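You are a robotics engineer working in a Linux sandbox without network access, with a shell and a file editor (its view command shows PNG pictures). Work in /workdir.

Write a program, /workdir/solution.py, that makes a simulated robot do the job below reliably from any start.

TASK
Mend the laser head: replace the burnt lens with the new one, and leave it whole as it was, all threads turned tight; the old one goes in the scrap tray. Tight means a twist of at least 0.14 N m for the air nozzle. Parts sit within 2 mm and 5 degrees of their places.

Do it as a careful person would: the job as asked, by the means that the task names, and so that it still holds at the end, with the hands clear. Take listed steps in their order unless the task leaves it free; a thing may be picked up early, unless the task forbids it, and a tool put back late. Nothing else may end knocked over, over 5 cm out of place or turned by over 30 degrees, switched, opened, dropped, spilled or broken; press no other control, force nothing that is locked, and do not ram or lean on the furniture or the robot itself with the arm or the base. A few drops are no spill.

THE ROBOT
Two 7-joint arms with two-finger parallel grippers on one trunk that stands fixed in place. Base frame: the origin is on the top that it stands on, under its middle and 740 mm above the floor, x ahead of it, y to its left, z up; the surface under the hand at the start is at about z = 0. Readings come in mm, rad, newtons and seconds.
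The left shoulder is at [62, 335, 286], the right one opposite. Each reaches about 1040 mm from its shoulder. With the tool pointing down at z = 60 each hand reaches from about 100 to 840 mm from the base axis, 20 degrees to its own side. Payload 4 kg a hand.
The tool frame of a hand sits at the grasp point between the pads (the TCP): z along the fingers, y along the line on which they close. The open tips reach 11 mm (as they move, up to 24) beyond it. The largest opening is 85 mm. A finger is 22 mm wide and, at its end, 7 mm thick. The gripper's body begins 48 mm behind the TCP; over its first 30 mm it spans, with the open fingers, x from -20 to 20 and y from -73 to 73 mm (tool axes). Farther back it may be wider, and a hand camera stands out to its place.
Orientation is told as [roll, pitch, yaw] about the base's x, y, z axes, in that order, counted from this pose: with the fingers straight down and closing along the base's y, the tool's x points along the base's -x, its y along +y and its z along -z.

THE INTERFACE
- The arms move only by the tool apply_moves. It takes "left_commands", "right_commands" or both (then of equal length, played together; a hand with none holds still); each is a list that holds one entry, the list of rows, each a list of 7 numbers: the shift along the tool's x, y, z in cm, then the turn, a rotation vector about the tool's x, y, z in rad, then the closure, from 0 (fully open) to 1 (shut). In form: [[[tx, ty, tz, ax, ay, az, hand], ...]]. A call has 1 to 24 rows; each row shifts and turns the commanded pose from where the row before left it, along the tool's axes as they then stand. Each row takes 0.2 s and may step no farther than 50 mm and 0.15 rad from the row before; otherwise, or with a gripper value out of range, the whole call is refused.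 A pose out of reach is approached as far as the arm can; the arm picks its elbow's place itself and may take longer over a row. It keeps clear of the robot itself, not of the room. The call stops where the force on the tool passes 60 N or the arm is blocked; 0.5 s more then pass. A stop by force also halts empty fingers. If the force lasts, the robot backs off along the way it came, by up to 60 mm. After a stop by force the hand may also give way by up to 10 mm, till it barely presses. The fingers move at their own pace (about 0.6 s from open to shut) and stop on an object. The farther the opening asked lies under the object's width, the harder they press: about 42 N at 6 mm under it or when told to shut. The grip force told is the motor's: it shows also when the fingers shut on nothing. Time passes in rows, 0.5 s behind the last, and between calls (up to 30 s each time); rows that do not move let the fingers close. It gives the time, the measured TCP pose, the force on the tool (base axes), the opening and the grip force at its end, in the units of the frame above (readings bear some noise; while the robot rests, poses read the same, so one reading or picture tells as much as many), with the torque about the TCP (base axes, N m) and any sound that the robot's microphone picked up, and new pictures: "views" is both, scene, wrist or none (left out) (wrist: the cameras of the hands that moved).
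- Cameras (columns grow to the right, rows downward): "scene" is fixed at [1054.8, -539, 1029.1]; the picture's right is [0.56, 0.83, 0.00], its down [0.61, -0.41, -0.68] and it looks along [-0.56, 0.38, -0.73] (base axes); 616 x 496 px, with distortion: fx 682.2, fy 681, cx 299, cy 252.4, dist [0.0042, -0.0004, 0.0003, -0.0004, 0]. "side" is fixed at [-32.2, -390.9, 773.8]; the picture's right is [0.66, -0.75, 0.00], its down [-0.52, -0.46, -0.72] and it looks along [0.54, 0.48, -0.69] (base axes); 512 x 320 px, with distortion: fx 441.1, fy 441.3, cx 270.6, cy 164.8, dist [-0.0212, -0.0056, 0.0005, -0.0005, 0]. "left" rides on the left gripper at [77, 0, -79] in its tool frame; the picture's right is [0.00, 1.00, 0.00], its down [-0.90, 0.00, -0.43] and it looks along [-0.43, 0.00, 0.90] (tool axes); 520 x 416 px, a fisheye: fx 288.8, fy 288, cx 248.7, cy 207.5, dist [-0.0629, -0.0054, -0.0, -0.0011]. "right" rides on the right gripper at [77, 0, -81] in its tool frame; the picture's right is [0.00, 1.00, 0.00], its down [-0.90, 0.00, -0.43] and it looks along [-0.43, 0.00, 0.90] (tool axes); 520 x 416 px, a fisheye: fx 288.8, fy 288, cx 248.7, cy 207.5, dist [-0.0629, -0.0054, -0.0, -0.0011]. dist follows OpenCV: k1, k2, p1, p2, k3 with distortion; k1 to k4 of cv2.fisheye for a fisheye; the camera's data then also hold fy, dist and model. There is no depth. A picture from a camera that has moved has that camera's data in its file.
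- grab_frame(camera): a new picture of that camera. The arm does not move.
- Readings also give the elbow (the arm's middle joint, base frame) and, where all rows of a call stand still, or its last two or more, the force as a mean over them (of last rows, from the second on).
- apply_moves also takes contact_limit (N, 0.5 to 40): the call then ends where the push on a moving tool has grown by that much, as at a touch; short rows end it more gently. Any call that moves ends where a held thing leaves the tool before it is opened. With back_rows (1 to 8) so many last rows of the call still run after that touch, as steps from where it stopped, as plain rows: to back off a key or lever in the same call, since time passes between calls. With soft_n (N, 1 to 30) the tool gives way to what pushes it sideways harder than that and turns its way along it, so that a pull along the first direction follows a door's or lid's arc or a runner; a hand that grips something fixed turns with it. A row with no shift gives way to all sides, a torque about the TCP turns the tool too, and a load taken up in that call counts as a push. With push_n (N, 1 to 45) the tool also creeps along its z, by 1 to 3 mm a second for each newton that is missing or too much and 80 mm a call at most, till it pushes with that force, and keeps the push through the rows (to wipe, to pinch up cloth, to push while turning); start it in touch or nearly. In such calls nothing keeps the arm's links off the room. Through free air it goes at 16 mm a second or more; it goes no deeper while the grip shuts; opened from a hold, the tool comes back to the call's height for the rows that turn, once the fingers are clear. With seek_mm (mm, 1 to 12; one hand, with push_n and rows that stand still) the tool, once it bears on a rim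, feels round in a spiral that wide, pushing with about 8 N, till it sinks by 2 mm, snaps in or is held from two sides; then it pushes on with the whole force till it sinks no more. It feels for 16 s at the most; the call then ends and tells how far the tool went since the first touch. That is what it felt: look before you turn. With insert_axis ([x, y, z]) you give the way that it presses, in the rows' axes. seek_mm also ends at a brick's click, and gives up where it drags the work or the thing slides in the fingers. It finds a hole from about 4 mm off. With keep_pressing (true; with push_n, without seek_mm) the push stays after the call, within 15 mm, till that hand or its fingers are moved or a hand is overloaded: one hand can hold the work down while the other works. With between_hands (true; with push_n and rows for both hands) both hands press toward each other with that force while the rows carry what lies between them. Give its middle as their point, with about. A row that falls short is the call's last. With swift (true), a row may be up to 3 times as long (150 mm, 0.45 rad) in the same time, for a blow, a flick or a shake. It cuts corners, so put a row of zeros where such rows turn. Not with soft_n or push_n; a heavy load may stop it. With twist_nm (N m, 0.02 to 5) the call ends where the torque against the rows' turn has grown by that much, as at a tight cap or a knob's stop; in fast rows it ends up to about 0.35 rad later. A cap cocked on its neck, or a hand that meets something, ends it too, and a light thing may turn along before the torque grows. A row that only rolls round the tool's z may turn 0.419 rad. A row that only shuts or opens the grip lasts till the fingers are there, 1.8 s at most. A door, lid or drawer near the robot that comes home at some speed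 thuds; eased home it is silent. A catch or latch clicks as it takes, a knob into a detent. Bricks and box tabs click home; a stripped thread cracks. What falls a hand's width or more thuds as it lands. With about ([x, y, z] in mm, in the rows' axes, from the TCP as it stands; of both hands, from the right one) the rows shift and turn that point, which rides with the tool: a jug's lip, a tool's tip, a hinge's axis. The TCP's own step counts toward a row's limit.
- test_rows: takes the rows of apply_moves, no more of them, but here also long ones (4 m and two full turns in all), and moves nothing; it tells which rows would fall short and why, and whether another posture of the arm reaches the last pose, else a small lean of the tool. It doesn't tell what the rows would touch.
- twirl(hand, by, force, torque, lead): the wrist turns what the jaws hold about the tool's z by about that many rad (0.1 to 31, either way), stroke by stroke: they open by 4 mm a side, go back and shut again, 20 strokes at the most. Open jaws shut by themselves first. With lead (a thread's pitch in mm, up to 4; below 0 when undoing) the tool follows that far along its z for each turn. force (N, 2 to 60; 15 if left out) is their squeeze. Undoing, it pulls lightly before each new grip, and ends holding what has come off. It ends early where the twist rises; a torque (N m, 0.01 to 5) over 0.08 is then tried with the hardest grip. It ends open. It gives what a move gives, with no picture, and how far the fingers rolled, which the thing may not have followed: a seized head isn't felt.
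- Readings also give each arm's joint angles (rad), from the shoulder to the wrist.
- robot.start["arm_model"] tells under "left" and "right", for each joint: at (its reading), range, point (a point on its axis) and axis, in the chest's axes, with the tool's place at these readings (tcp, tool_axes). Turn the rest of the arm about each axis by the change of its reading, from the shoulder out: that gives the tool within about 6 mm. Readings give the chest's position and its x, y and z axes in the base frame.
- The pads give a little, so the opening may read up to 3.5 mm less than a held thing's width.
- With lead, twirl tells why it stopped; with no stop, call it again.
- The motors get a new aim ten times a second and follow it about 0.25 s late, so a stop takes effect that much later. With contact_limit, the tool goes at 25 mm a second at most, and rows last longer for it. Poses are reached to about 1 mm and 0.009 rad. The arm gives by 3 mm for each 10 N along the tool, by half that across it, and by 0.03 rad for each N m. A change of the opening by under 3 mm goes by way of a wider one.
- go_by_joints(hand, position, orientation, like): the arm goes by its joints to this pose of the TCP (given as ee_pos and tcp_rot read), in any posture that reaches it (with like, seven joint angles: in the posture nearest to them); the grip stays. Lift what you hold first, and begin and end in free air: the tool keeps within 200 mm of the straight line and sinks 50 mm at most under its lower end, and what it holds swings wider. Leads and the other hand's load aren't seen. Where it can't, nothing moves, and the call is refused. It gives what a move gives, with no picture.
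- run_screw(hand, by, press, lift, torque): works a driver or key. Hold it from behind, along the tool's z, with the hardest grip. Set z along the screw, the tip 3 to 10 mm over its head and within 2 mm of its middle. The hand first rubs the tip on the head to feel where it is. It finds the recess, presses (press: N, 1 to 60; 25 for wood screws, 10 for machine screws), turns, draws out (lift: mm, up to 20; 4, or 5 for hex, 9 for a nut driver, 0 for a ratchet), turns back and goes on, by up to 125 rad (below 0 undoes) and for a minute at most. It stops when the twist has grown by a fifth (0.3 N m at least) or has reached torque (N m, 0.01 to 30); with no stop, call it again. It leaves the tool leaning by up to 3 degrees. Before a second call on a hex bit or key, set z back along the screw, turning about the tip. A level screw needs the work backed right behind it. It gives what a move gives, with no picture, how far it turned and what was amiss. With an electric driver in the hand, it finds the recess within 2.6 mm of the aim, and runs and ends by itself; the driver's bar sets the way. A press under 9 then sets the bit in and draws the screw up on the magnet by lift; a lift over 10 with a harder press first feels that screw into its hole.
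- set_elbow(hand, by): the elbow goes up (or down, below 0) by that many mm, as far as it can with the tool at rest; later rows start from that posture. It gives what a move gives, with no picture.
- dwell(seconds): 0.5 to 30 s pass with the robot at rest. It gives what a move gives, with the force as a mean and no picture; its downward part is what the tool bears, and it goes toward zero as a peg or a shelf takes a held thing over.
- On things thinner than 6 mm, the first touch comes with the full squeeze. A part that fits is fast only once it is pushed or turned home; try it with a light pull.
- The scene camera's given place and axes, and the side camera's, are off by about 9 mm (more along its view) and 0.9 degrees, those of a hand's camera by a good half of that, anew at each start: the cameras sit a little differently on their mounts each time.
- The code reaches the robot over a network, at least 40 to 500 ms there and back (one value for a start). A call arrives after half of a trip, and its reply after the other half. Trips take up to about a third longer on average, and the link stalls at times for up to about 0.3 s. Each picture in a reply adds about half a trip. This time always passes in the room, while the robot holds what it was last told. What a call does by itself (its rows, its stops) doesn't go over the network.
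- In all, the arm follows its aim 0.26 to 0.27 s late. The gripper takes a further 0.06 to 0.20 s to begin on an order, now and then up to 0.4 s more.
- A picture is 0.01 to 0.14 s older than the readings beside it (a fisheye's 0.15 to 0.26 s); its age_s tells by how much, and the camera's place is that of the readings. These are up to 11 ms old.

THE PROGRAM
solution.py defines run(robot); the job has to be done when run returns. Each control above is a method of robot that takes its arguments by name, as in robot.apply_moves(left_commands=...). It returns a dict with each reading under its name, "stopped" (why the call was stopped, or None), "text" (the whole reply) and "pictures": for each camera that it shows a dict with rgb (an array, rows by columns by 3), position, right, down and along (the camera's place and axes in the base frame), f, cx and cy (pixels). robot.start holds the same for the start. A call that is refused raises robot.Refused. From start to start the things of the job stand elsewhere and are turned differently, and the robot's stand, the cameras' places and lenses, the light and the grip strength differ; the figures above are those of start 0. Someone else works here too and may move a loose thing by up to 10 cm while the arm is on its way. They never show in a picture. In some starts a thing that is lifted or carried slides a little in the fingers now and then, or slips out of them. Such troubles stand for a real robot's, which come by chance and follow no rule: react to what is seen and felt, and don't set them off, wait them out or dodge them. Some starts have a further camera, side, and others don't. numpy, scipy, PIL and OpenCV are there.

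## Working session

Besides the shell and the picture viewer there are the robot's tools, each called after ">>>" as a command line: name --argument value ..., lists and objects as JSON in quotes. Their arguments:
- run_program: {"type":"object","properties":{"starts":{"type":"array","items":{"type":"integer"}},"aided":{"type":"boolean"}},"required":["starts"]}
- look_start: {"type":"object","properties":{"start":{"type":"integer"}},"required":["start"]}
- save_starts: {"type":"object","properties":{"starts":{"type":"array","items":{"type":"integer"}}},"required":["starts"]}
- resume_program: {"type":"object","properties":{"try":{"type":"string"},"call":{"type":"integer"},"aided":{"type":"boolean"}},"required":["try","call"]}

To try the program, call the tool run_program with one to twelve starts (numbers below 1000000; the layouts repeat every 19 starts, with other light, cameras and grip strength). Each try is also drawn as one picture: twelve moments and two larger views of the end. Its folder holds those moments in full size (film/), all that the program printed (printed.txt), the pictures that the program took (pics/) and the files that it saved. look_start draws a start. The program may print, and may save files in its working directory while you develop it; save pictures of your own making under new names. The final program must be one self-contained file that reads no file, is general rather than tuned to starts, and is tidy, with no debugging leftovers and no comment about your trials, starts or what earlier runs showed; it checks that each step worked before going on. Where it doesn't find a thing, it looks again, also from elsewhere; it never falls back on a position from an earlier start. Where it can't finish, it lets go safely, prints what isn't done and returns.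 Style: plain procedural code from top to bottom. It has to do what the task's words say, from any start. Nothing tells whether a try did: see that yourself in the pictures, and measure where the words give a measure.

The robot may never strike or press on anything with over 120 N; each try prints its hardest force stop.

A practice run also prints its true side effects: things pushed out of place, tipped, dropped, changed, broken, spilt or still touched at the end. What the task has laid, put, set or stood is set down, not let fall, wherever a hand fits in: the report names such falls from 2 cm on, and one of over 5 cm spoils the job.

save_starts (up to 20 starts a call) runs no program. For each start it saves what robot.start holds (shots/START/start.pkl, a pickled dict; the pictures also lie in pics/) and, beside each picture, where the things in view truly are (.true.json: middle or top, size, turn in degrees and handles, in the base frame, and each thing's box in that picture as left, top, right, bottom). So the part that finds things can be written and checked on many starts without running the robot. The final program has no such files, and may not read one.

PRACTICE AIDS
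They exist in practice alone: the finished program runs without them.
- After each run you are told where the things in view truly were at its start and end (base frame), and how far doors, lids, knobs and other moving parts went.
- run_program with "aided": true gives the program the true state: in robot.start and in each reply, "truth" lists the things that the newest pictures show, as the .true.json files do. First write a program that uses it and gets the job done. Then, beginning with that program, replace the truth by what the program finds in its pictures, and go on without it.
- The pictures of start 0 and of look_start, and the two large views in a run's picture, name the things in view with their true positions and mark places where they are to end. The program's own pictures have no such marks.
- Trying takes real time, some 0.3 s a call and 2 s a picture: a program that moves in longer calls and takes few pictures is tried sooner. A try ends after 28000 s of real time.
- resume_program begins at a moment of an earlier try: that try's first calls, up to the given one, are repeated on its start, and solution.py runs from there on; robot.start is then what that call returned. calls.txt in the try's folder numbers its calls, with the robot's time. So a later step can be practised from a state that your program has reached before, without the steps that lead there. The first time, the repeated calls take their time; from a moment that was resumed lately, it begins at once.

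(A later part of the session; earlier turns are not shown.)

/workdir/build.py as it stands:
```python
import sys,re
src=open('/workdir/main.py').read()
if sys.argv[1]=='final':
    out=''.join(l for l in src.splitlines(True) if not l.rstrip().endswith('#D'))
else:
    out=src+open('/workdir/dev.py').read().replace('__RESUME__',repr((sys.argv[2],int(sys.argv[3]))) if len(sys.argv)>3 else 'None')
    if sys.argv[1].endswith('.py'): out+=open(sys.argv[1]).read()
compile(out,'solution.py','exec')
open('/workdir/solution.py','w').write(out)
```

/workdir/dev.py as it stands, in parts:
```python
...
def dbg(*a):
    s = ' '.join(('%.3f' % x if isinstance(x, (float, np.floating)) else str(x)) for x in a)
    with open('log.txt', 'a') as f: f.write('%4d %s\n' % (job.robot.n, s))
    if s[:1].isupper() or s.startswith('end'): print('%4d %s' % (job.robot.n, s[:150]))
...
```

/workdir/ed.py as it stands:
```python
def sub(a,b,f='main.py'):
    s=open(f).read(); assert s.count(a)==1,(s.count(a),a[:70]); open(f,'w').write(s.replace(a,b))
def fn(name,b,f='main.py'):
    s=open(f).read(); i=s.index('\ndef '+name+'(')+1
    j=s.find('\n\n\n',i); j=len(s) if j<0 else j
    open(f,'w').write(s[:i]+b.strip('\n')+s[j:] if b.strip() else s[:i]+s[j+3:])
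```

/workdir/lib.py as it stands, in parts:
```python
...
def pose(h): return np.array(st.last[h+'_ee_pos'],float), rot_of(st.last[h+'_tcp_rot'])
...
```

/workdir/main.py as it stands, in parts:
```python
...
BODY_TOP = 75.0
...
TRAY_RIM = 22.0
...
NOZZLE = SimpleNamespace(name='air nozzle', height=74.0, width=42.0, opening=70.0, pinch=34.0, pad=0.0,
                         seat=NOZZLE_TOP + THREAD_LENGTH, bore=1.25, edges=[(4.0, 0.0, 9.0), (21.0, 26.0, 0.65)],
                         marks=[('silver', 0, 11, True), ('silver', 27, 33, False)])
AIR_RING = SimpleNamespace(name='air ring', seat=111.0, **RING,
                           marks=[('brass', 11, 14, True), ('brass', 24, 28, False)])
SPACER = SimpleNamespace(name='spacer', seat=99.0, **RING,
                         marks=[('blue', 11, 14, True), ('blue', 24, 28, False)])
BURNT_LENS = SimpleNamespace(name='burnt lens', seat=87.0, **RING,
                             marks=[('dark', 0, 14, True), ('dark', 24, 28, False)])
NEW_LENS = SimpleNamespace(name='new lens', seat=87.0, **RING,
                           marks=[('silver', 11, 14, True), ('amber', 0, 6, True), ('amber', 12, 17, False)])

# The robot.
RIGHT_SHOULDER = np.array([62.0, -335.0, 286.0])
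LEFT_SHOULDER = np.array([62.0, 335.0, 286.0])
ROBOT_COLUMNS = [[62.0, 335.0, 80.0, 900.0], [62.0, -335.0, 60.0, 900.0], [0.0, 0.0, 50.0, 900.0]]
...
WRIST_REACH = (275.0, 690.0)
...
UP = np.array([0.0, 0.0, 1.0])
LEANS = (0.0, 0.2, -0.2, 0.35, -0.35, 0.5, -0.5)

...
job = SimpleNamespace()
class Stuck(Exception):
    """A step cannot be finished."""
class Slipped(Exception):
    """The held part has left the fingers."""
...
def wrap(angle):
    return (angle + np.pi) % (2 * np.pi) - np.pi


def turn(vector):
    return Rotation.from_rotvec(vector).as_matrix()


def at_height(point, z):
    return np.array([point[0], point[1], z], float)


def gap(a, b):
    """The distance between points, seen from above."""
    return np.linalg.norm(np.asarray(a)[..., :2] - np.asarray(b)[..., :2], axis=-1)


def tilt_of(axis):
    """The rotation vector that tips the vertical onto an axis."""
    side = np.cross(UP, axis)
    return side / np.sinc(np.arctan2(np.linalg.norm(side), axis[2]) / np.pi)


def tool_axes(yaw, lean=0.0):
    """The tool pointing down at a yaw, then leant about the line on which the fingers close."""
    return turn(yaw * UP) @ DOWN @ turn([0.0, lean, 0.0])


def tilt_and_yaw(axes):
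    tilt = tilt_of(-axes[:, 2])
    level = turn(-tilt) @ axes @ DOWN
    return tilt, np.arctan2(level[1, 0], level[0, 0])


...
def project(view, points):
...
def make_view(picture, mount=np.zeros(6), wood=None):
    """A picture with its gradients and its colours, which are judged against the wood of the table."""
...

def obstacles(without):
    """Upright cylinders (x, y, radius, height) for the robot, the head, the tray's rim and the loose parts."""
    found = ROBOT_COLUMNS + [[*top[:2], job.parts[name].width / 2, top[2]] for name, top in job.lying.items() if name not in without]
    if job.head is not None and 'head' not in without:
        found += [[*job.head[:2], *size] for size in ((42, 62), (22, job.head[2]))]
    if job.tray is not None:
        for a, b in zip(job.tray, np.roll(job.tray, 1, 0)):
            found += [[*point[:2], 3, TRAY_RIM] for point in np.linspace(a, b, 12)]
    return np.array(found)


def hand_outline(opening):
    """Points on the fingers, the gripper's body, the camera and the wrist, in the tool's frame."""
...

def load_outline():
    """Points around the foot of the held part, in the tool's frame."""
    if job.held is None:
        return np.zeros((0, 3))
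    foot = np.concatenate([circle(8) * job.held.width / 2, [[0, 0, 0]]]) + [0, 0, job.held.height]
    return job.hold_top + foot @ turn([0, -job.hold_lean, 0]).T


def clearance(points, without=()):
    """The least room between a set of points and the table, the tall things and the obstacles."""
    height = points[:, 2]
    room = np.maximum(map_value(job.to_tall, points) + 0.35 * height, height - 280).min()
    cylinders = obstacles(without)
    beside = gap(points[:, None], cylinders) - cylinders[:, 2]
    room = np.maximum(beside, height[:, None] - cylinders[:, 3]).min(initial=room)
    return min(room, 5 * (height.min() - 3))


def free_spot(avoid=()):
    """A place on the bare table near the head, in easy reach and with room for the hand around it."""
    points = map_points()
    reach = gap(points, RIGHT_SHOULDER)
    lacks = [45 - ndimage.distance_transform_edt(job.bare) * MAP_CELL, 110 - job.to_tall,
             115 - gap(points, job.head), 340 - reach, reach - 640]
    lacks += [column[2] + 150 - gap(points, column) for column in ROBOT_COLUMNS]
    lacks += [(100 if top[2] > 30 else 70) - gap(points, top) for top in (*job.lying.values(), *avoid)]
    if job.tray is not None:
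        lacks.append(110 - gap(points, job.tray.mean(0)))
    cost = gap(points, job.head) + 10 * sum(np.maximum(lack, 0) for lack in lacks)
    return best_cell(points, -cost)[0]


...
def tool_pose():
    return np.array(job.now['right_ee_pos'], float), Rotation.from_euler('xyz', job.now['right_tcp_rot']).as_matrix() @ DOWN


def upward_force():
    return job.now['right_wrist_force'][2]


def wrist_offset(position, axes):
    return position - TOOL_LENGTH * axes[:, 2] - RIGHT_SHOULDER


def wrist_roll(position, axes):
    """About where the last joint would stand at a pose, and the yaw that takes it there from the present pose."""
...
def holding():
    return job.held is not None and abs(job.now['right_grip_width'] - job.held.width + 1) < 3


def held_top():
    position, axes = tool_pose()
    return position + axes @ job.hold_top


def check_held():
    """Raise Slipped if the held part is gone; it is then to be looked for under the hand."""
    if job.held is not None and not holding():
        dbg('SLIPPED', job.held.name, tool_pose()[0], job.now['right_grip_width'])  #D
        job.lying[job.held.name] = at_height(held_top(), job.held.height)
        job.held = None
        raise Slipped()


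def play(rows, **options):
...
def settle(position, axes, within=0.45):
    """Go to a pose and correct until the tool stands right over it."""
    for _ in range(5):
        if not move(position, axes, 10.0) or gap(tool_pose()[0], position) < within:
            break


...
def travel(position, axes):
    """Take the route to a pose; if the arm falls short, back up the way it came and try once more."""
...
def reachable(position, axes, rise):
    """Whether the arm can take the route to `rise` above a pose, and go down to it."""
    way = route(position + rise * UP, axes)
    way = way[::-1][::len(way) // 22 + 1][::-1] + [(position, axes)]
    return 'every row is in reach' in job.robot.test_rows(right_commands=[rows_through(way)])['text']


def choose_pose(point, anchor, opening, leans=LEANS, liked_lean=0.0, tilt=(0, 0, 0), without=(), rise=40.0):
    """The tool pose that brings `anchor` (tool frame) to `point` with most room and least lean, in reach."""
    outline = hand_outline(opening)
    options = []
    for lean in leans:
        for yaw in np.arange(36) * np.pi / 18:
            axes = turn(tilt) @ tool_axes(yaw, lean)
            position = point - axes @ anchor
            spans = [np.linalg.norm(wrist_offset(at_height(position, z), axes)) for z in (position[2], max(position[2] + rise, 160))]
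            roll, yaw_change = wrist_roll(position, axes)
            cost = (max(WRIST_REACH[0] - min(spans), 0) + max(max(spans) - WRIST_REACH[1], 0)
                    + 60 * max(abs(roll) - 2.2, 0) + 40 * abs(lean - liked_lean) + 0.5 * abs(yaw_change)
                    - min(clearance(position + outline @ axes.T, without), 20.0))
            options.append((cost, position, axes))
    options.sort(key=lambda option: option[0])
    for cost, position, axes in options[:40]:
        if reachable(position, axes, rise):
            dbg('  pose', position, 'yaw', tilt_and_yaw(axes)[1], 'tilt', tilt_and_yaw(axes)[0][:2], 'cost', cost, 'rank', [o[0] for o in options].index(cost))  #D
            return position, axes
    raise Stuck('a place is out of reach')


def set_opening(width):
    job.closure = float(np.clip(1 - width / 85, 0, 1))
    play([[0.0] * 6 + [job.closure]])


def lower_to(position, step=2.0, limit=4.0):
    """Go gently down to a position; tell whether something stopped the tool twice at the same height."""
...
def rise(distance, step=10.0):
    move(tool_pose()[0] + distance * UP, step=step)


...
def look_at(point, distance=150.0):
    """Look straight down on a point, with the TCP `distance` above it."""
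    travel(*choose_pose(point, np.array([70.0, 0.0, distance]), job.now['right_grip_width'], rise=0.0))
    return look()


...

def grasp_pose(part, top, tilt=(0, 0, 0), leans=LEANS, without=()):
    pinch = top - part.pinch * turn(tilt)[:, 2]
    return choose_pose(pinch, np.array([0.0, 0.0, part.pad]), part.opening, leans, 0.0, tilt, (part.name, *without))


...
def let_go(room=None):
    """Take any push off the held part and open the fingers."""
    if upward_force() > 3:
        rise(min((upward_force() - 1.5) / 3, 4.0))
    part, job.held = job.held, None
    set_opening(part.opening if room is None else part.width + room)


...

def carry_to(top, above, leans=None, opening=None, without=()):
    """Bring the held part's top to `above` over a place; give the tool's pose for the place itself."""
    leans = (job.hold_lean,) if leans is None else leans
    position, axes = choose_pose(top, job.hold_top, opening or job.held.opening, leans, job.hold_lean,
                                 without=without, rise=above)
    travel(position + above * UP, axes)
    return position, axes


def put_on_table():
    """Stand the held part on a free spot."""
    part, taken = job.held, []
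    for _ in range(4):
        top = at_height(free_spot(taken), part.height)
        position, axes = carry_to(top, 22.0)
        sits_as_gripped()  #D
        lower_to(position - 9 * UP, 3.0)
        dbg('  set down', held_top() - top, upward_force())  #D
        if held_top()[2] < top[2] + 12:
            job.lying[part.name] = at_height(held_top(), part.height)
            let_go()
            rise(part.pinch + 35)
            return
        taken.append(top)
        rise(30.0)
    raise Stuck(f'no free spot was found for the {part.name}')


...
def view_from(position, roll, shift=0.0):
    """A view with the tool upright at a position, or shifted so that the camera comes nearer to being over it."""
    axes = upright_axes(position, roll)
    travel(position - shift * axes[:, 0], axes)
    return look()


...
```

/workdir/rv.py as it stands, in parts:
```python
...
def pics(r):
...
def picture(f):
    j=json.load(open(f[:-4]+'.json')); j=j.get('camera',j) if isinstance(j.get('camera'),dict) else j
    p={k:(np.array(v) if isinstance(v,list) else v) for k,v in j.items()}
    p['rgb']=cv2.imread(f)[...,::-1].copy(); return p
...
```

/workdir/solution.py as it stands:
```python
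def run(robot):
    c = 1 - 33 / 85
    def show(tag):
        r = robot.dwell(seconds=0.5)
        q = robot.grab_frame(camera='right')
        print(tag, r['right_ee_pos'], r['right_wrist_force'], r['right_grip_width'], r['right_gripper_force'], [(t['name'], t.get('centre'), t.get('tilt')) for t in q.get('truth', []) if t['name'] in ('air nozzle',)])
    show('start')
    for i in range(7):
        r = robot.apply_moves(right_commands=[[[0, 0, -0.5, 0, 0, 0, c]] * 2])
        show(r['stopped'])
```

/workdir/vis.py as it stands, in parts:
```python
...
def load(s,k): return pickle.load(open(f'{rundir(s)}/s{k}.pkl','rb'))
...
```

View /workdir/pics/a.png

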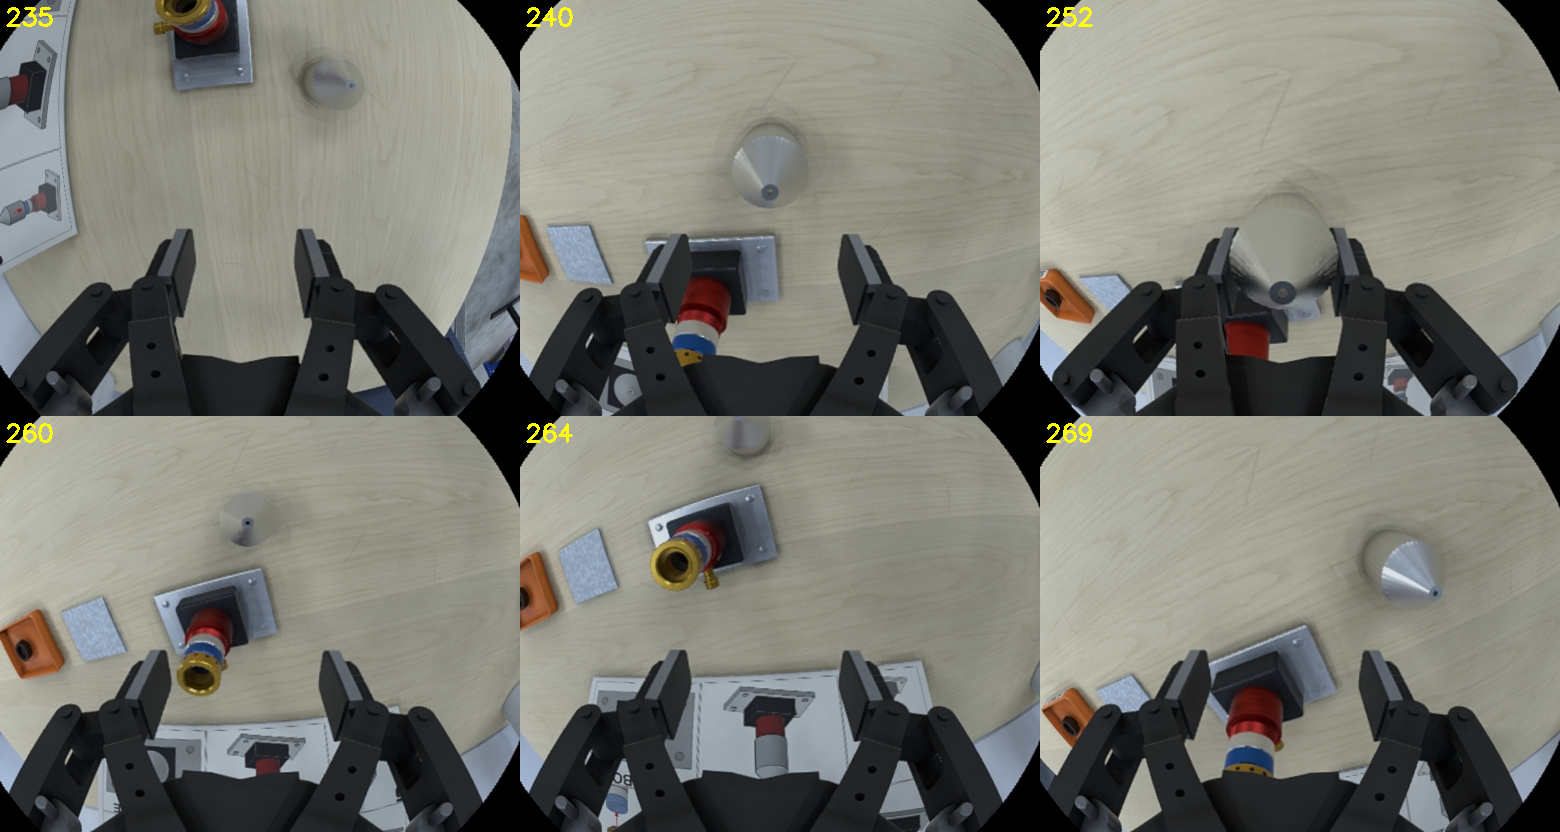

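```bash
cd /workdir && cp main.py main_v1.py && cat > e1.py <<'EOF'
from ed import *
sub("LEANS = (0.0, 0.2, -0.2, 0.35, -0.35, 0.5, -0.5)", "LEANS = (-0.5, -0.35, -0.2, 0.0, 0.2, 0.35, 0.5, 0.75, 1.0)")
sub("""
# The robot.
""", """WORN = [BURNT_LENS, SPACER, AIR_RING, NOZZLE]
MENDED = [NEW_LENS, SPACER, AIR_RING, NOZZLE]

# The robot.
""")
fn('circle', '''
def lean_in_hand(axes, axis):
    """The angle from the back of the tool to an axis, about the line on which the fingers close."""
    return np.arctan2(axis @ axes[:, 0], -axis @ axes[:, 2])


def circle(count):
    angles = np.arange(count) * 2 * np.pi / count
    return np.stack([np.cos(angles), np.sin(angles), np.zeros(count)], 1)
''')
fn('obstacles', '''
def stack_top():
    return job.stack[-1].seat if job.stack else BODY_TOP


def obstacles(without):
    """Upright cylinders (x, y, radius, height) for the robot, the loose parts, the head and the tray's rim."""
    found = ROBOT_COLUMNS + [cylinder for name, cylinder in job.lying.items() if name not in without]
    if job.head is not None and 'head' not in without:
        found += [[*job.head[:2], 42, 62], [*job.head[:2], 22, stack_top()]]
    if job.tray is not None:
        for a, b in zip(job.tray, np.roll(job.tray, 1, 0)):
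            found += [[*point[:2], 3, TRAY_RIM] for point in np.linspace(a, b, 12)]
    return np.array(found)


def part_outline(part, top, axis):
    """Points around a part's top and foot."""
    rim = circle(8) @ turn(tilt_of(axis)).T * part.width / 2
    return np.concatenate([top + rim, top + rim - part.height * axis])


def note_lying(part, top, axis=UP):
    points = part_outline(part, top, axis)
    middle = points.mean(0)
    job.lying[part.name] = [*middle[:2], gap(points, middle).max(), points[:, 2].max()]
''')
fn('load_outline', '''
def load_outline():
    """Points around the held part, in the tool's frame."""
    return np.zeros((0, 3)) if job.held is None else part_outline(job.held, job.hold_top, job.hold_axis)
''')
sub("return min(room, 5 * (height.min() - 3))", "return min(room, 20 * (height.min() - 2))")
sub("lacks += [(100 if top[2] > 30 else 70) - gap(points, top) for top in (*job.lying.values(), *avoid)]",
    "lacks += [(100 if thing[3] > 30 else 70) - gap(points, thing) for thing in job.lying.values()]\n    lacks += [70 - gap(points, place) for place in avoid]")
fn('tilt_of', '''
def tilt_of(axis):
    """The rotation vector that tips the vertical onto an axis."""
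    bearing = np.arctan2(axis[1], axis[0])
    return np.arctan2(np.hypot(*axis[:2]), axis[2]) * np.array([-np.sin(bearing), np.cos(bearing), 0.0])


def axis_of(pose):
    """The axis of a part whose pose is (x, y, z of its top, tilt about x, tilt about y)."""
    return turn([*pose[3:], 0.0])[:, 2]
''')
fn('check_held', '''
def check_held():
    """Raise Slipped if the held part is gone."""
    if job.held is not None and not holding():
        dbg('SLIPPED', job.held.name, tool_pose()[0], job.now['right_grip_width'])  #D
        note_lying(job.held, at_height(held_top(), job.held.height))
        job.lost, job.held = job.held, None
        raise Slipped()
''')
fn('choose_pose', '''
def choose_pose(point, anchor, opening, leans=LEANS, awkward=lambda axes: 0.0, without=(), rise=40.0):
    """The tool pose in reach that brings `anchor` (tool frame) to `point` with most room and least effort."""
    outline = hand_outline(opening)
    options = []
    for lean in leans:
        for yaw in np.arange(36) * np.pi / 18:
            axes = tool_axes(yaw, lean)
            position = point - axes @ anchor
            position[2] = max(position[2], 3 - (outline[:6] @ axes[2]).min())
            spans = [np.linalg.norm(wrist_offset(at_height(position, z), axes))
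                     for z in (position[2], max(position[2] + rise, 160))]
            roll, yaw_change = wrist_roll(position, axes)
            cost = (max(WRIST_REACH[0] - min(spans), 0) + max(max(spans) - WRIST_REACH[1], 0)
                    + 60 * max(abs(roll) - 2.2, 0) + 0.5 * abs(yaw_change) + 40 * abs(lean) + awkward(axes)
                    - min(clearance(position + outline @ axes.T, without), 20.0))
            options.append((cost, position, axes))
    options.sort(key=lambda option: option[0])
    for cost, position, axes in options[:40]:
        if reachable(position, axes, rise):
            dbg('  pose', position, 'yaw', tilt_and_yaw(axes)[1], 'tilt', tilt_and_yaw(axes)[0][:2], 'cost', cost, 'rank', [o[0] for o in options].index(cost))  #D
            return position, axes
    raise Stuck('a place is out of reach')
''')
fn('grasp_pose', '''
def grasp_pose(part, top, axis=UP, leans=LEANS, without=()):
    """A pose with the fingers closing across the part; one that is to be stood up is met from near its top."""
    def awkward(axes):
        return 300 * abs(axes[:, 1] @ axis) + (0 if part is BURNT_LENS else 70) * abs(lean_in_hand(axes, axis))

    return choose_pose(top - part.pinch * axis, np.array([0.0, 0.0, part.pad]), part.opening, leans, awkward,
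                       (part.name, *without))
''')
fn('grip', '''
def grip(part, top, axis=UP):
    """Shut the fingers on a part and note how it lies in them; tell whether it is held."""
    set_opening(part.width - 9)
    position, axes = tool_pose()
    lean = lean_in_hand(axes, axis)
    job.held, job.hold_axis = part, np.array([np.sin(lean), 0.0, -np.cos(lean)])
    job.hold_top = axes.T @ (top - position) * [1, 0, 1]
    dbg('  grip', part.name, job.now['right_grip_width'], job.now['right_gripper_force'], 'hold', job.hold_top, lean, job.now['right_wrist_force'])  #D
    if not holding():
        job.held = None
        set_opening(part.opening)
    return job.held is not None
''')
EOF
python e1.py && python - <<'EOF'
import json,glob
d=json.load(open(glob.glob('/workdir/shots/7/pics/*scene.true.json')[0] if glob.glob('/workdir/shots/7/pics/*scene.true.json') else glob.glob('/workdir/shots/7/*scene.true.json')[0]))
print(d if isinstance(d,dict) else d[:2])
EOF
ls runs/021_start7/*.pkl; grep "==" runs/021_start7/log.txt
```

```text
{'time_s': 0.0, 'things': [{'name': 'new lens', 'centre': [381.0, 208.0, 9.0], 'size': [30.0, 30.0, 17.0], 'yaw': 123.0, 'tilt': 0, 'foot_top_z': [0.0, 17.0], 'box': [352, 279, 367, 294]}, {'name': 'air nozzle', 'centre': [287.0, 228.0, 102.0], 'size': [42.0, 42.0, 74.0], 'yaw': -96.0, 'tilt': 0, 'foot_top_z': [65.0, 139.0], 'box': [307, 261, 330, 294]}, {'name': 'head scrap', 'top': [253.0, -19.0, 4.0], 'size': [104.0, 79.0], 'yaw': -36.0}, {'name': 'leaflet', 'centre': [546.0, 248.0, 133.0], 'size': [420.0, 193.0, 265.0], 'yaw': -96.0, 'tilt': 0, 'foot_top_z': [0.0, 265.0], 'box': [326, 91, 501, 334]}, {'name': 'scrap tray', 'centre': [253.0, -19.0, 11.0], 'size': [110.0, 85.0, 22.0], 'yaw': -36.0, 'tilt': 0, 'foot_top_z': [0.0, 22.0],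 'box': [347, 381, 412, 434]}]}
runs/021_start7/state_000.pkl
runs/021_start7/state_042.pkl
runs/021_start7/state_087.pkl
runs/021_start7/state_106.pkl
runs/021_start7/state_126.pkl
runs/021_start7/state_148.pkl
runs/021_start7/state_180.pkl
runs/021_start7/state_207.pkl
runs/021_start7/state_234.pkl
   0 == find the laser head t 0.000 real 0
  42 == take the air nozzle off t 66.100 real 58
  87 == take the air ring off t 149.500 real 147
 106 == take the spacer off t 173.900 real 186
 126 == put the burnt lens in the scrap tray t 197.200 real 214
 148 == fit the new lens t 226.700 real 247
 180 == fit the spacer t 261.900 real 285
 207 == fit the air ring t 291.300 real 326
 234 == screw the air nozzle on tight t 323.400 real 373
```

```bash
cd /workdir && cat > e2.py <<'EOF'
from ed import *
sub("""            cost = (max(WRIST_REACH[0] - min(spans), 0) + max(max(spans) - WRIST_REACH[1], 0)
                    + 60 * max(abs(roll) - 2.2, 0) + 0.5 * abs(yaw_change) + 40 * abs(lean) + awkward(axes)
                    - min(clearance(position + outline @ axes.T, without), 20.0))
""", """            room = clearance(position + outline @ axes.T, without)
            cost = (max(WRIST_REACH[0] - min(spans), 0) + max(max(spans) - WRIST_REACH[1], 0)
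                    + 60 * max(abs(roll) - 2.2, 0) + 0.5 * abs(yaw_change) + 40 * abs(lean) + awkward(axes)
                    + max(20 - room, 0) + 5 * max(6 - room, 0))
""")
fn('carry_to', '''
def carry_to(place, above, leans, opening, without=()):
    """Bring the held part to at least `above` over a place."""
    point = place + max(job.held.height, job.held.width) / 2 * UP
    position, axes = choose_pose(point, load_outline().mean(0), opening, leans, without=without, rise=above)
    travel(position + above * UP, axes)
    return axes


def set_down(floor):
    """Lower the held part until it rests; tell whether that is at the height of the floor under it."""
    def height():
        position, axes = tool_pose()
        return position[2] + (load_outline() @ axes[2]).min() - floor

    lower_to(tool_pose()[0] - (height() + 12) * UP, 3.0)
    dbg('  set down', height(), upward_force())  #D
    return height() < 12
''')
fn('put_on_table', '''
def put_on_table():
    """Set the held part on a free spot: upright if the hand can lean that far, else on its side or as it lay."""
    leans = lean_in_hand(np.eye(3), job.hold_axis) - np.array([0, 1, -1, 2, -2]) * np.pi / 2
    lean = np.clip(leans[(leans > LEANS[0] - 0.3) & (leans < LEANS[-1] + 0.3)][0], LEANS[0], LEANS[-1])
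    part, taken = job.held, []
    for _ in range(4):
        taken.append(free_spot(taken))
        axes = carry_to(taken[-1], 18.0, [lean], part.opening)
        if set_down(0.0):
            note_lying(part, held_top(), axes @ job.hold_axis)
            let_go()
            rise(part.pinch + 35)
            return
        rise(30.0)
    raise Stuck(f'no free spot was found for the {part.name}')
''')
EOF
python e2.py && cat > x1.py <<'EOF'

def truth_pose(name):
    r = job.robot.grab_frame(camera='right')
    for t in r['truth']:
        if t['name'].startswith(name): return t
def _run(robot):
    vars(job).update(robot=robot, now=dict(robot.start), closure=0.0, parts={p.name: p for p in (NOZZLE, AIR_RING, SPACER, BURNT_LENS, NEW_LENS)})
    st = pickle.load(open('/workdir/runs/021_start7/state_148.pkl', 'rb')); st.pop('n'); vars(job).update(st)
    old = dict(job.lying); job.lying = {}; job.stack = []; job.held = None; job.lost = None
    for n, t in old.items(): note_lying(job.parts[n], t)
    job.closure = 0.5
    poses = {}
    rec = []
    def shots(part, tag):
        c = np.array([*job.lying[part.name][:2], 0.0])
        for k, (d, roll) in enumerate(((170, None), (170, 1.5), (110, -1.5), (300, 0.0))):
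            v = look_at(c, d) if roll is None else view_from(c + d * UP, roll, 70)
            t = truth_pose(part.name)
            rec.append(dict(part=part.name, tag=tag, k=k, truth=t, axis=poses[part.name][1], top=poses[part.name][0], pic={q: v[q] for q in v if q in ('rgb', 'position', 'right', 'down', 'along', 'f', 'fy', 'cx', 'cy', 'dist', 'model')}))
        dbg('SHOT', part.name, tag, t['centre'], t['tilt'], t['yaw'], poses[part.name])
        pickle.dump(rec, open('rec.pkl', 'wb'))
        return t
    def flip(part, top, axis, l0, l1, want):
        def awk(a): return 300 * abs(a[:, 1] @ axis) + (0 if want is None else 300 * abs(wrap(lean_in_hand(a, axis) - want)))
        position, axes = choose_pose(top - part.pinch * axis, np.array([0, 0, part.pad]), part.opening, [l0], awk, (part.name,))
        set_opening(part.opening)
        travel(position + 45 * UP, axes); lower_to(position, 5.0, 6.0); settle(position, axes)
        assert grip(part, top, axis)
        job.lying.pop(part.name); rise(30.0)
        axes = carry_to(free_spot(), 18.0, [l1], part.opening)
        set_down(0.0)
        poses[part.name] = (held_top(), axes @ job.hold_axis)
        note_lying(part, *poses[part.name]); let_go(); rise(60.0)
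    for part in (AIR_RING, SPACER, NEW_LENS, NOZZLE):
        look_at(at_height(old[part.name], 0), 170.0)
        t = truth_pose(part.name)
        flip(part, at_height(t['centre'], part.height), UP, -0.5, 1.0, None)
        t = shots(part, 'side')
        if part is not NOZZLE:
            axis = at_height(poses[part.name][1], 0); axis /= np.linalg.norm(axis)
            flip(part, np.array(t['centre']) + 8.5 * axis, axis, -0.5, 1.0, -2.07)
            shots(part, 'down')
EOF
python build.py x1.py
```

```text
(no output)
```

>>> resume_program --try "021_start7" --call 148 --aided true

```text
start 7: the program ran to its end; ended at 330 s after 79 calls; force stops 0; side effects: none; picture: runs/024_start7/film.png
truly, at the start (base frame, mm): new lens middle [381.0, 208.0, 9.0], turned 123.0 degrees; air nozzle middle [287.0, 228.0, 102.0], turned -96.0 degrees; head scrap top [253.0, -19.0, 4.0], turned -36.0 degrees; leaflet middle [546.0, 248.0, 133.0], turned -96.0 degrees; scrap tray middle [253.0, -19.0, 11.0], turned -36.0 degrees
truly, at the end (base frame, mm): 
  41 SHOT air ring side [331.0, 123.0, 15.0] 90 1.000 (array([331.38, 115.65,  15.  ]), array([-0.  , -1.  ,  0.07]))
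Traceback (most recent call last):
  File "solution.py", line 1151, in run
    try: _run(p)
         ~~~~^^^
  File "solution.py", line 1195, in _run
    shots(part, 'down')
    ~~~~~^^^^^^^^^^^^^^
  File "solution.py", line 1173, in shots
    dbg('SHOT', part.name, tag, t['centre'], t['tilt'], t['yaw'], poses[part.name])
                                ~^^^^^^^^^^
TypeError: 'NoneType' object is not subscriptable

  79 end t 329.400 real 139
```

```bash
cd /workdir && cut -c1-160 runs/024_start7/log.txt | head -n 24; cat > t5.py <<'EOF'
from rv import *
r='runs/024_start7'
P=pics(r); ks=list(P); print(ks)
ims=[]
for n in [ks[i] for i in (2,4,6,10,12,16)]:
    im=picture(P[n][0])['rgb'].copy(); cv2.putText(im,str(n),(5,25),0,0.8,(255,255,0),2); ims.append(im)
cv2.imwrite('pics/a.png',np.vstack([np.hstack(ims[:3]),np.hstack(ims[3:6])])[...,::-1])
EOF
python t5.py; sed -n 42,58p runs/024_start7/trace.txt | cut -c1-200
```

```text
   1   pose [286.16  71.18 170.  ] yaw -2.269 tilt [ 0. -0.] cost 0.001 rank 0
   6   pose [335.55 117.11  29.17] yaw 2.094 tilt [0.43 0.25] cost 20.959 rank 0
  15   grip air ring 29.700 23.000 hold [-1.88  0.   14.9 ] -0.497 [-0.1, 0.5, 0.8]
  17   pose [332.   104.    25.26] yaw -1.571 tilt [ 1. -0.] cost 46.108 rank 0
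  21   set down -1.165 1.100
  24   pose [307.44  58.35 170.  ] yaw -1.920 tilt [ 0. -0.] cost 0.177 rank 0
  41 SHOT air ring side [331.0, 123.0, 15.0] 90 1.000 (array([331.38, 115.65,  15.  ]), array([-0.  , -1.  ,  0.07]))
  45   pose [329.42 127.97  31.67] yaw -1.396 tilt [-0.49 -0.09] cost 203.360 rank 3
  54   grip air ring 30.500 19.000 hold [-2.17 -0.   19.92] -2.074 [11.4, -1.9, 7.0]
  56   pose [340.08 110.    24.68] yaw -1.047 tilt [0.87 0.5 ] cost 40.156 rank 0
  59   set down 8.406 1.400
  62   pose [366.54  62.44 170.  ] yaw -1.047 tilt [ 0. -0.] cost 0.001 rank 0
  79 end t 329.400 real 139
[4, 5, 27, 28, 31, 32, 36, 37, 40, 41, 65, 66, 69, 70, 74, 75, 78, 79]
42 test right hand would fall short: row 13, 14 (row 13: joint 6 at its end (1 is at the shoulder); short by 4.0 mm and 0.087 rad; another posture of the arm 
43 test right hand would fall short: row 14, 15 (row 14: joint 6 at its end (1 is at the shoulder); short by 5.0 mm and 0.07 rad; another posture of the arm r
44 test right hand would fall short: row 10, 11, 12 (row 10: joint 6 at its end (1 is at the shoulder); short by 3.0 mm and 0.035 rad; another posture of the 
45 test every row is in reach
46 apply 1  t 282.4 p [263.5, 103.3, 299.9] r [-0.007, -0.004, -2.866] F [0.7, 0.0, 0.0] Tz 0.01 w 47.8 j7 -0.283 el 609.9 
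47 apply 22  t 288.0 p [333.0, 132.2, 77.6] r [0.028, -0.487, -1.437] F [-0.3, 1.7, -0.3] Tz -0.01 w 47.8 j7 0.682 el 473.9 
48 apply 10 {'contact_limit': 6.0} t 290.6 p [329.4, 129.4, 33.6] r [0.026, -0.481, -1.438] F [0.7, 1.7, 1.1] Tz -0.11 w 47.8 j7 0.677 el 454.6 
49 apply 1  t 291.4 p [331.2, 129.5, 33.7] r [0.004, -0.489, -1.403] F [2.7, 5.5, 5.0] Tz -0.48 w 47.8 j7 0.707 el 454.0 
50 apply 1  t 292.2 p [330.8, 128.8, 33.8] r [-0.002, -0.492, -1.405] F [5.3, 4.5, 3.8] Tz -0.69 w 47.8 j7 0.705 el 455.6 
51 apply 1  t 293.0 p [331.5, 126.3, 31.1] r [-0.005, -0.499, -1.399] F [7.7, 2.3, 6.7] Tz -0.9 w 47.8 j7 0.709 el 450.4 
52 apply 1  t 293.8 p [331.2, 126.3, 30.7] r [-0.002, -0.496, -1.405] F [10.1, 1.0, 4.8] Tz -1.04 w 47.8 j7 0.705 el 451.4 
53 apply 1  t 294.6 p [331.1, 126.0, 31.5] r [0.0, -0.503, -1.407] F [11.5, -1.1, 7.0] Tz -1.26 w 47.8 j7 0.702 el 449.6 
54 apply 1  t 295.8 p [331.7, 126.3, 31.4] r [-0.003, -0.503, -1.398] F [11.4, -1.9, 7.0] Tz -1.22 w 30.5 j7 0.709 el 448.6 
55 apply 4  t 298.0 p [322.9, 129.5, 59.0] r [0.003, -0.525, -1.361] F [-0.2, -0.5, -1.5] Tz 0.01 w 30.5 j7 0.717 el 461.1 
56 test every row is in reach
57 apply 18  t 303.2 p [339.9, 109.3, 42.5] r [0.002, 0.998, -1.045] F [-0.4, 0.3, 0.1] Tz 0.0 w 30.5 j7 2.583 el 485.2 
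58 apply 14 {'contact_limit': 4.0} t 305.6 p [339.4, 109.3, 22.0] r [0.0, 0.998, -1.047] F [0.2, -0.3, 1.3] Tz -0.02 w 30.5 j7 2.616 el 462.8 stopped in row 9 (right hand): the force on the tool chang
```

View /workdir/pics/a.png

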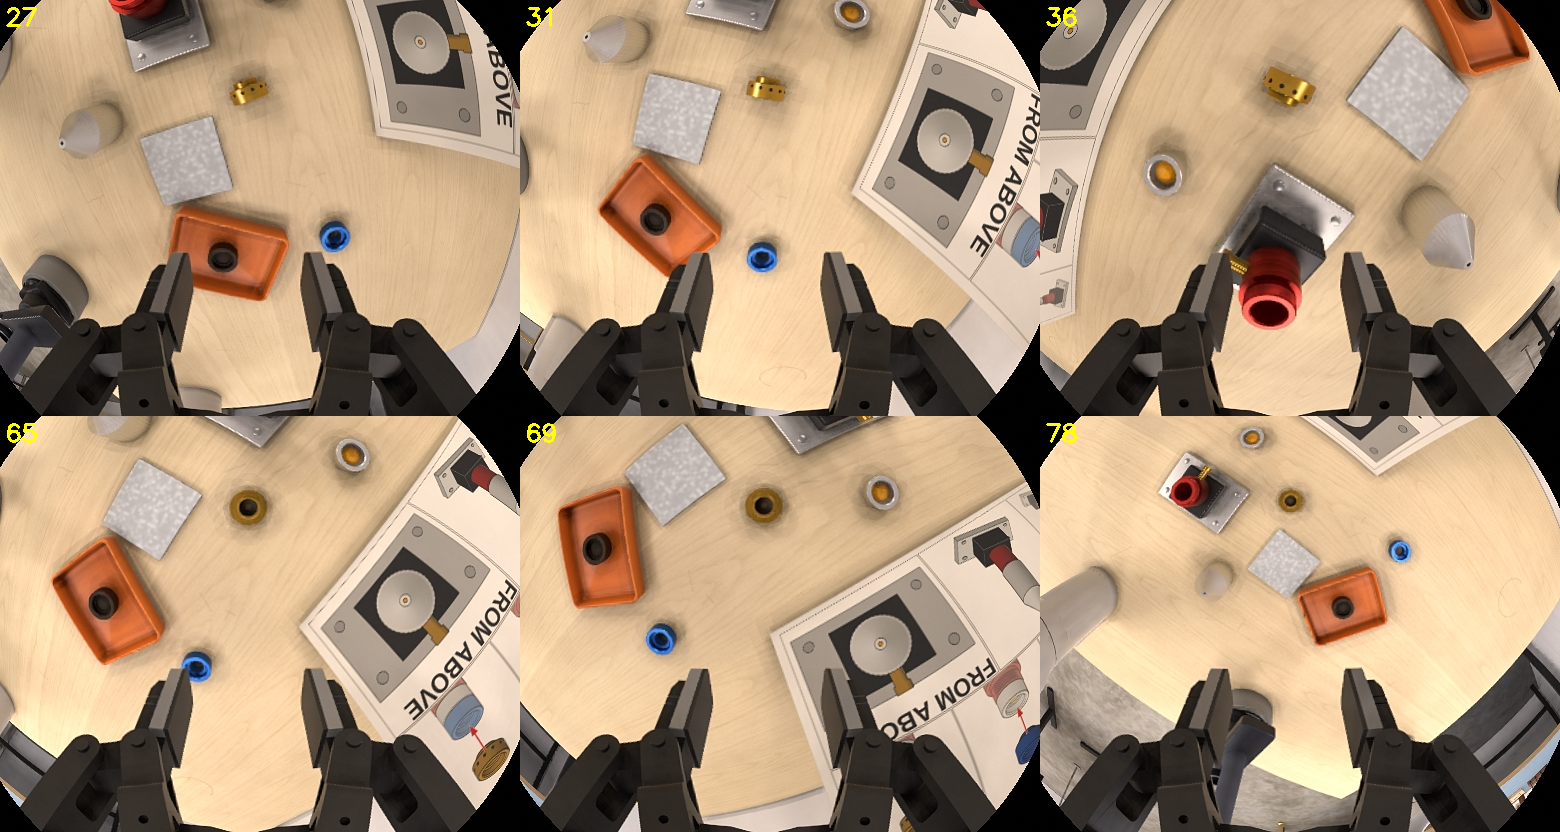

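```bash
cd /workdir && python - <<'EOF'
from ed import *
f='x1.py'
sub("t['centre'], t['tilt'], t['yaw'], poses", "t and (t['centre'], t['tilt'], t['yaw']), poses", f)
sub("""(0 if want is None else 300 * abs(wrap(lean_in_hand(a, axis) - want)))""", """(0 if want is None else 300 * min(abs(wrap(lean_in_hand(a, axis) - w)) for w in (-2.07, 2.57)))""", f)
sub("part.opening, [l0], awk", "part.opening, [-0.5, 1.0], awk", f)
sub("        set_opening(part.opening)\n", "        set_opening(part.opening)\n        l1 = 1.0 if lean_in_hand(axes, UP) < 0 else -0.5\n", f)
sub("for part in (AIR_RING, SPACER, NEW_LENS, NOZZLE):", "for part in (NEW_LENS, SPACER, NOZZLE, AIR_RING):", f)
sub("""        if t['name'].startswith(name): return t""", """        if t['name'].startswith(name): return t
    print('no', name, [t['name'] for t in r['truth']])""", f)
sub("    for part in (NEW", "    old[NEW_LENS.name] = np.array([381., 208, 17])\n    for part in (NEW", f)
EOF
python build.py x1.py
```

```text
(no output)
```

>>> resume_program --try "021_start7" --call 148 --aided true

```text
start 7: the program ran to its end; ended at 328 s after 72 calls; force stops 0; side effects: none; picture: runs/025_start7/film.png
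truly, at the start (base frame, mm): new lens middle [381.0, 208.0, 9.0], turned 123.0 degrees; air nozzle middle [287.0, 228.0, 102.0], turned -96.0 degrees; head scrap top [253.0, -19.0, 4.0], turned -36.0 degrees; leaflet middle [546.0, 248.0, 133.0], turned -96.0 degrees; scrap tray middle [253.0, -19.0, 11.0], turned -36.0 degrees
truly, at the end (base frame, mm): 
  37 SHOT new lens side ([331.0, 58.0, 15.0], 90, -150.0) (array([328.44,  65.16,  16.04]), array([-0.5 ,  0.86,  0.07]))
no new lens []
no new lens []
no new lens []
no new lens []
  67 SHOT new lens down None (array([330.84,  56.2 ,   7.97]), array([-0.03,  0.06, -1.  ]))
no spacer []
Traceback (most recent call last):
  File "solution.py", line 1151, in run
    try: _run(p)
         ~~~~^^^
  File "solution.py", line 1193, in _run
    flip(part, at_height(t['centre'], part.height), UP, -0.5, 1.0, None)
                         ~^^^^^^^^^^
TypeError: 'NoneType' object is not subscriptable

  72 end t 328.100 real 131
```

```bash
cd /workdir && python - <<'EOF'
s=open('x1.py').read()
i=s.index("    for part in (NEW")
s=s[:i]+'''    side = {}
    for part in (NOZZLE, NEW_LENS, SPACER, AIR_RING):
        look_at(at_height(old[part.name], 0), 170.0)
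        t = truth_pose(part.name)
        flip(part, at_height(t['centre'], part.height), UP, -0.5, 1.0, None)
        side[part.name] = shots(part, 'side')
    for part in (NEW_LENS, SPACER, AIR_RING):
        axis = at_height(poses[part.name][1], 0); axis /= np.linalg.norm(axis)
        flip(part, np.array(side[part.name]['centre']) + 8.5 * axis, axis, -0.5, 1.0, -2.07)
        shots(part, 'down')
'''
s=s.replace("    print('no', name, [t['name'] for t in r['truth']])\n","")
open('x1.py','w').write(s)
EOF
python build.py x1.py
```

```text
(no output)
```

>>> resume_program --try "021_start7" --call 148 --aided true

```text
start 7: the program ran to its end; ended at 579 s after 260 calls; force stops 0; side effects: none; picture: runs/026_start7/film.png
truly, at the start (base frame, mm): new lens middle [381.0, 208.0, 9.0], turned 123.0 degrees; air nozzle middle [287.0, 228.0, 102.0], turned -96.0 degrees; head scrap top [253.0, -19.0, 4.0], turned -36.0 degrees; leaflet middle [546.0, 248.0, 133.0], turned -96.0 degrees; scrap tray middle [253.0, -19.0, 11.0], turned -36.0 degrees
truly, at the end (base frame, mm): new lens middle [332.0, 124.0, 9.0], turned 84.0 degrees; spacer ring middle [363.0, -36.0, 9.0], turned -8.0 degrees; air ring middle [330.0, -103.0, 9.0], turned 54.0 degrees; air nozzle middle [204.0, 149.0, 21.0], turned 10.0 degrees; burnt lens middle [253.0, -17.0, 13.0], turned -16.0 degrees; head scrap top [253.0, -19.0, 4.0], turned -36.0 degrees; scrap tray middle [253.0, -19.0, 11.0], turned -36.0 degrees
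  42 SHOT air nozzle side ([204.0, 149.0, 21.0], 90, 10.0) (array([202.38, 112.26,  24.04]), array([ 0.17, -0.98,  0.06]))
  83 SHOT new lens side ([332.0, 55.0, 15.0], 88, -153.0) (array([328.06,  61.86,  15.62]), array([-0.5 ,  0.86,  0.07]))
 119 SHOT spacer side ([360.0, -41.0, 15.0], 88, 2.0) (array([367.63, -48.32,  16.54]), array([-0.  , -1.  ,  0.07]))
 160 SHOT air ring side ([452.0, -92.0, 15.0], 90, -20.0) (array([452.47, -99.32,  15.89]), array([-0.34, -0.94,  0.07]))
 197 SHOT new lens down ([332.0, 124.0, 9.0], 180, 84.0) (array([332.1 , 123.01,   6.92]), array([ 0.03, -0.06, -1.  ]))
 228 SHOT spacer down ([363.0, -36.0, 9.0], 180, -8.0) (array([362.61, -35.35,   6.9 ]), array([ 0.03, -0.06, -1.  ]))
 260 SHOT air ring down ([330.0, -103.0, 9.0], 180, 54.0) (array([ 330.39, -101.38,    7.29]), array([-0.  , -0.07, -1.  ]))
 260 end t 578.500 real 373
```

```bash
cd /workdir && cat > t6.py <<'EOF'
from rv import *
rec=pickle.load(open('runs/026_start7/rec.pkl','rb'))
st=pickle.load(open('runs/021_start7/state_148.pkl','rb'))
tiles=[]
for r in rec:
    v=m.make_view(r['pic'],st['mount'],st['wood_tone'])
    c=np.array(r['truth']['centre']) if r['truth'] else r['top']
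    if r['k']==3: continue
    q=m.project(v,c); half=(50 if r['part']=='air nozzle' else 28)*(1.3 if r['k']==2 else 1); sc=110/half
    A=np.array([[sc,0,110-sc*q[0]],[0,sc,110-sc*q[1]]]); tiles.append(cv2.warpAffine(v['rgb'],A,(220,220),flags=cv2.INTER_CUBIC))
im=np.hstack([np.vstack(tiles[i*3:i*3+3]) for i in range(7)])
cv2.imwrite('pics/a.png',im[...,::-1])
EOF
python t6.py
```

```text
(no output)
```

View /workdir/pics/a.png

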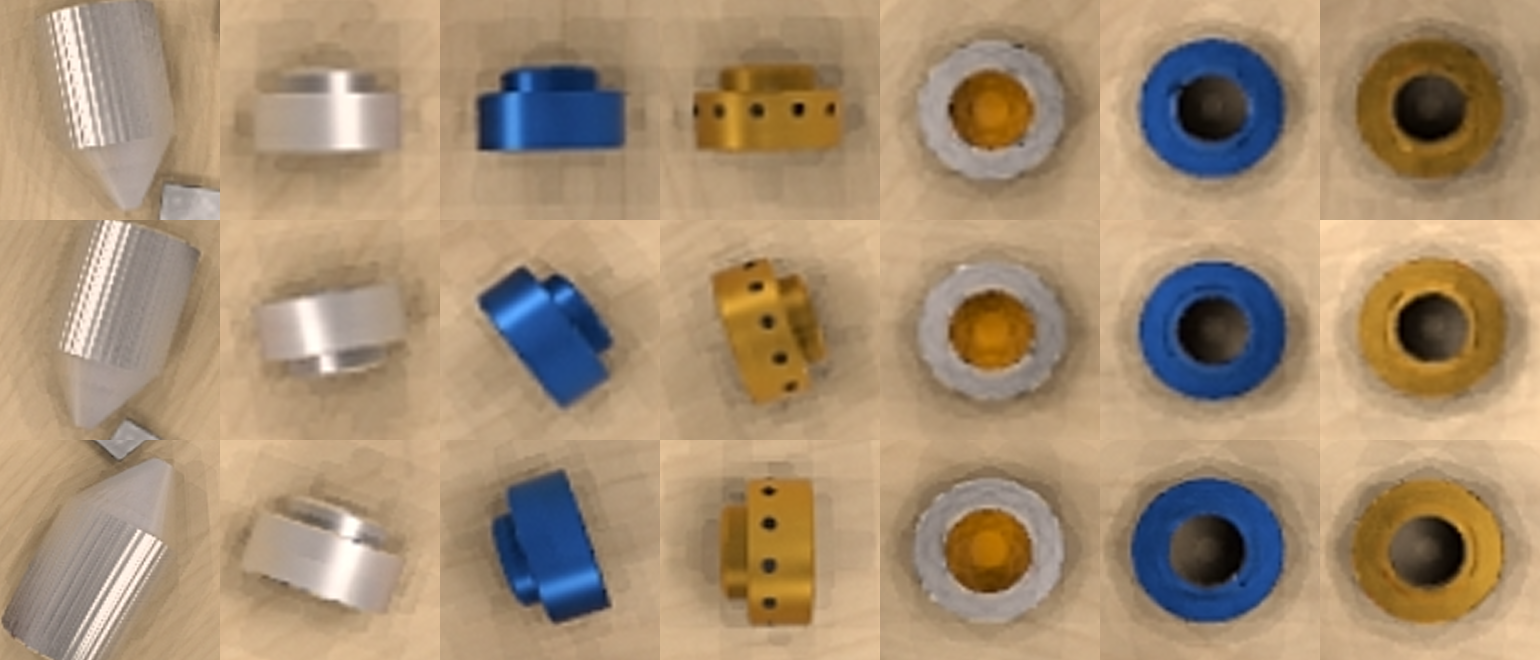

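```bash
cd /workdir && awk '$1>=234' runs/021_start7/log.txt | cut -c1-130 | grep -v "grip air" | tail -n 32
```

```text
 235   pose [136.15 183.8  170.  ] yaw 2.618 tilt [ 0. -0.] cost -20.000 rank 0
 238   see air nozzle [226.39 103.39  74.  ] match 0.975 [215.9  108.59  74.  ] edge 6.115
 239   pose [155.27 143.59 170.  ] yaw 2.618 tilt [ 0. -0.] cost -20.000 rank 0
 242   see air nozzle [205.9  140.59  74.  ] match 0.849 [195.71 150.2   74.  ] edge 7.383
 243   pose [195.71 150.2   40.  ] yaw 2.793 tilt [ 0. -0.] cost -19.913 rank 0
 247   two views [195.14 150.18  72.64  -0.02  -0.02] 8.513 match 0.720
 247   top [196.1  149.26  74.  ] on table True
 254   pose [286.96 229.09 107.9 ] yaw 2.793 tilt [-0. -0.] cost -20.000 rank 0
 257   hold air nozzle [  0.37  -0.   -34.1 ] 0.004 shift [ 0.01 -0.67  0.  ] lean -0.002 edge 11.123
 259   above [-0.36 -0.02 46.8 ]
 261   down [0.14 0.08 0.1 ] [-0.8, 1.2, 0.5]
 264   roll -2.794 -2.798 None 0.010 [287.3 228.1 108.7] [0.2, -1.0, -0.2] j7 0.700 [344.7, -78.1, 463.4]
 269   roll 3.400 3.401 None -0.040 [286.9 228.6 107.4] [0.8, 0.8, -0.2] j7 -1.546 [31.2, 50.0, 460.3]
 271   roll -3.246 -3.251 None 0.000 [287.8 228.  108.2] [-0.2, 0.6, -0.3] j7 0.527 [351.7, -76.4, 450.9]
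 275   roll 3.400 3.408 None 0.020 [287.3 227.9 106.9] [-3.1, -8.1, -0.8] j7 -1.688 [29.0, 54.9, 455.3]
 277   roll -3.391 -3.399 None 0.020 [287.6 229.8 106.9] [0.0, 1.0, -0.4] j7 0.517 [352.0, -75.2, 453.8]
 281   roll 3.400 3.406 None 0.000 [286.8 228.7 106.7] [-3.8, -4.5, 0.0] j7 -1.698 [28.1, 55.7, 455.7]
 283   roll -3.400 -3.412 None 0.030 [287.3 228.8 107.7] [-0.9, 0.0, 0.1] j7 0.515 [352.0, -77.3, 451.6]
 286   roll 3.400 3.406 None 0.000 [287.  228.4 105.6] [1.4, -1.4, 0.5] j7 -1.696 [30.6, 52.7, 451.9]
 288   roll -3.398 -3.405 None 0.010 [286.8 229.6 105.8] [-0.3, 0.1, -0.6] j7 0.517 [349.7, -75.9, 449.5]
 291   roll 3.400 3.409 None -0.020 [287.1 228.6 105.8] [-0.9, -4.0, 0.3] j7 -1.703 [29.3, 55.2, 452.4]
 293   roll -3.400 -3.413 None -0.010 [289.  228.7 106.2] [0.7, -0.4, 0.5] j7 0.511 [354.3, -75.7, 450.5]
 297 STOP stopped in row 16 (right hand): the torque grew by the amount asked; the commanded pose is now the measured one
 297   roll 2.400 1.462 stopped in row 16 (right hand): the torque grew by the amount asked; the commanded pose is now the measure
 297 done 18.493
 298   roll 0.040 0.033 None 0.160 [287.  228.8 104.8] [0.6, -0.5, 0.0] j7 -0.878 [326.4, -75.0, 491.5]
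 299   roll 0.040 0.040 None 0.180 [287.1 228.8 104.7] [0.4, 0.0, -0.3] j7 -0.915 [323.0, -76.3, 491.1]
 300   roll 0.040 0.040 None 0.180 [287.1 228.8 104.7] [-0.2, 0.6, 0.3] j7 -0.949 [322.8, -74.6, 494.1]
 301   roll 0.040 0.039 None 0.200 [287.1 228.8 104.7] [0.2, -0.6, 0.0] j7 -0.984 [321.8, -76.5, 495.4]
 302   roll 0.040 0.038 None 0.230 [287.1 228.8 104.7] [0.1, 0.3, -0.2] j7 -1.019 [322.0, -75.0, 494.4]
 306   is_at air nozzle [ 0.06  0.1  -0.  ] edge 13.490 colour 0.398
 308 end t 433.700 real 516
```

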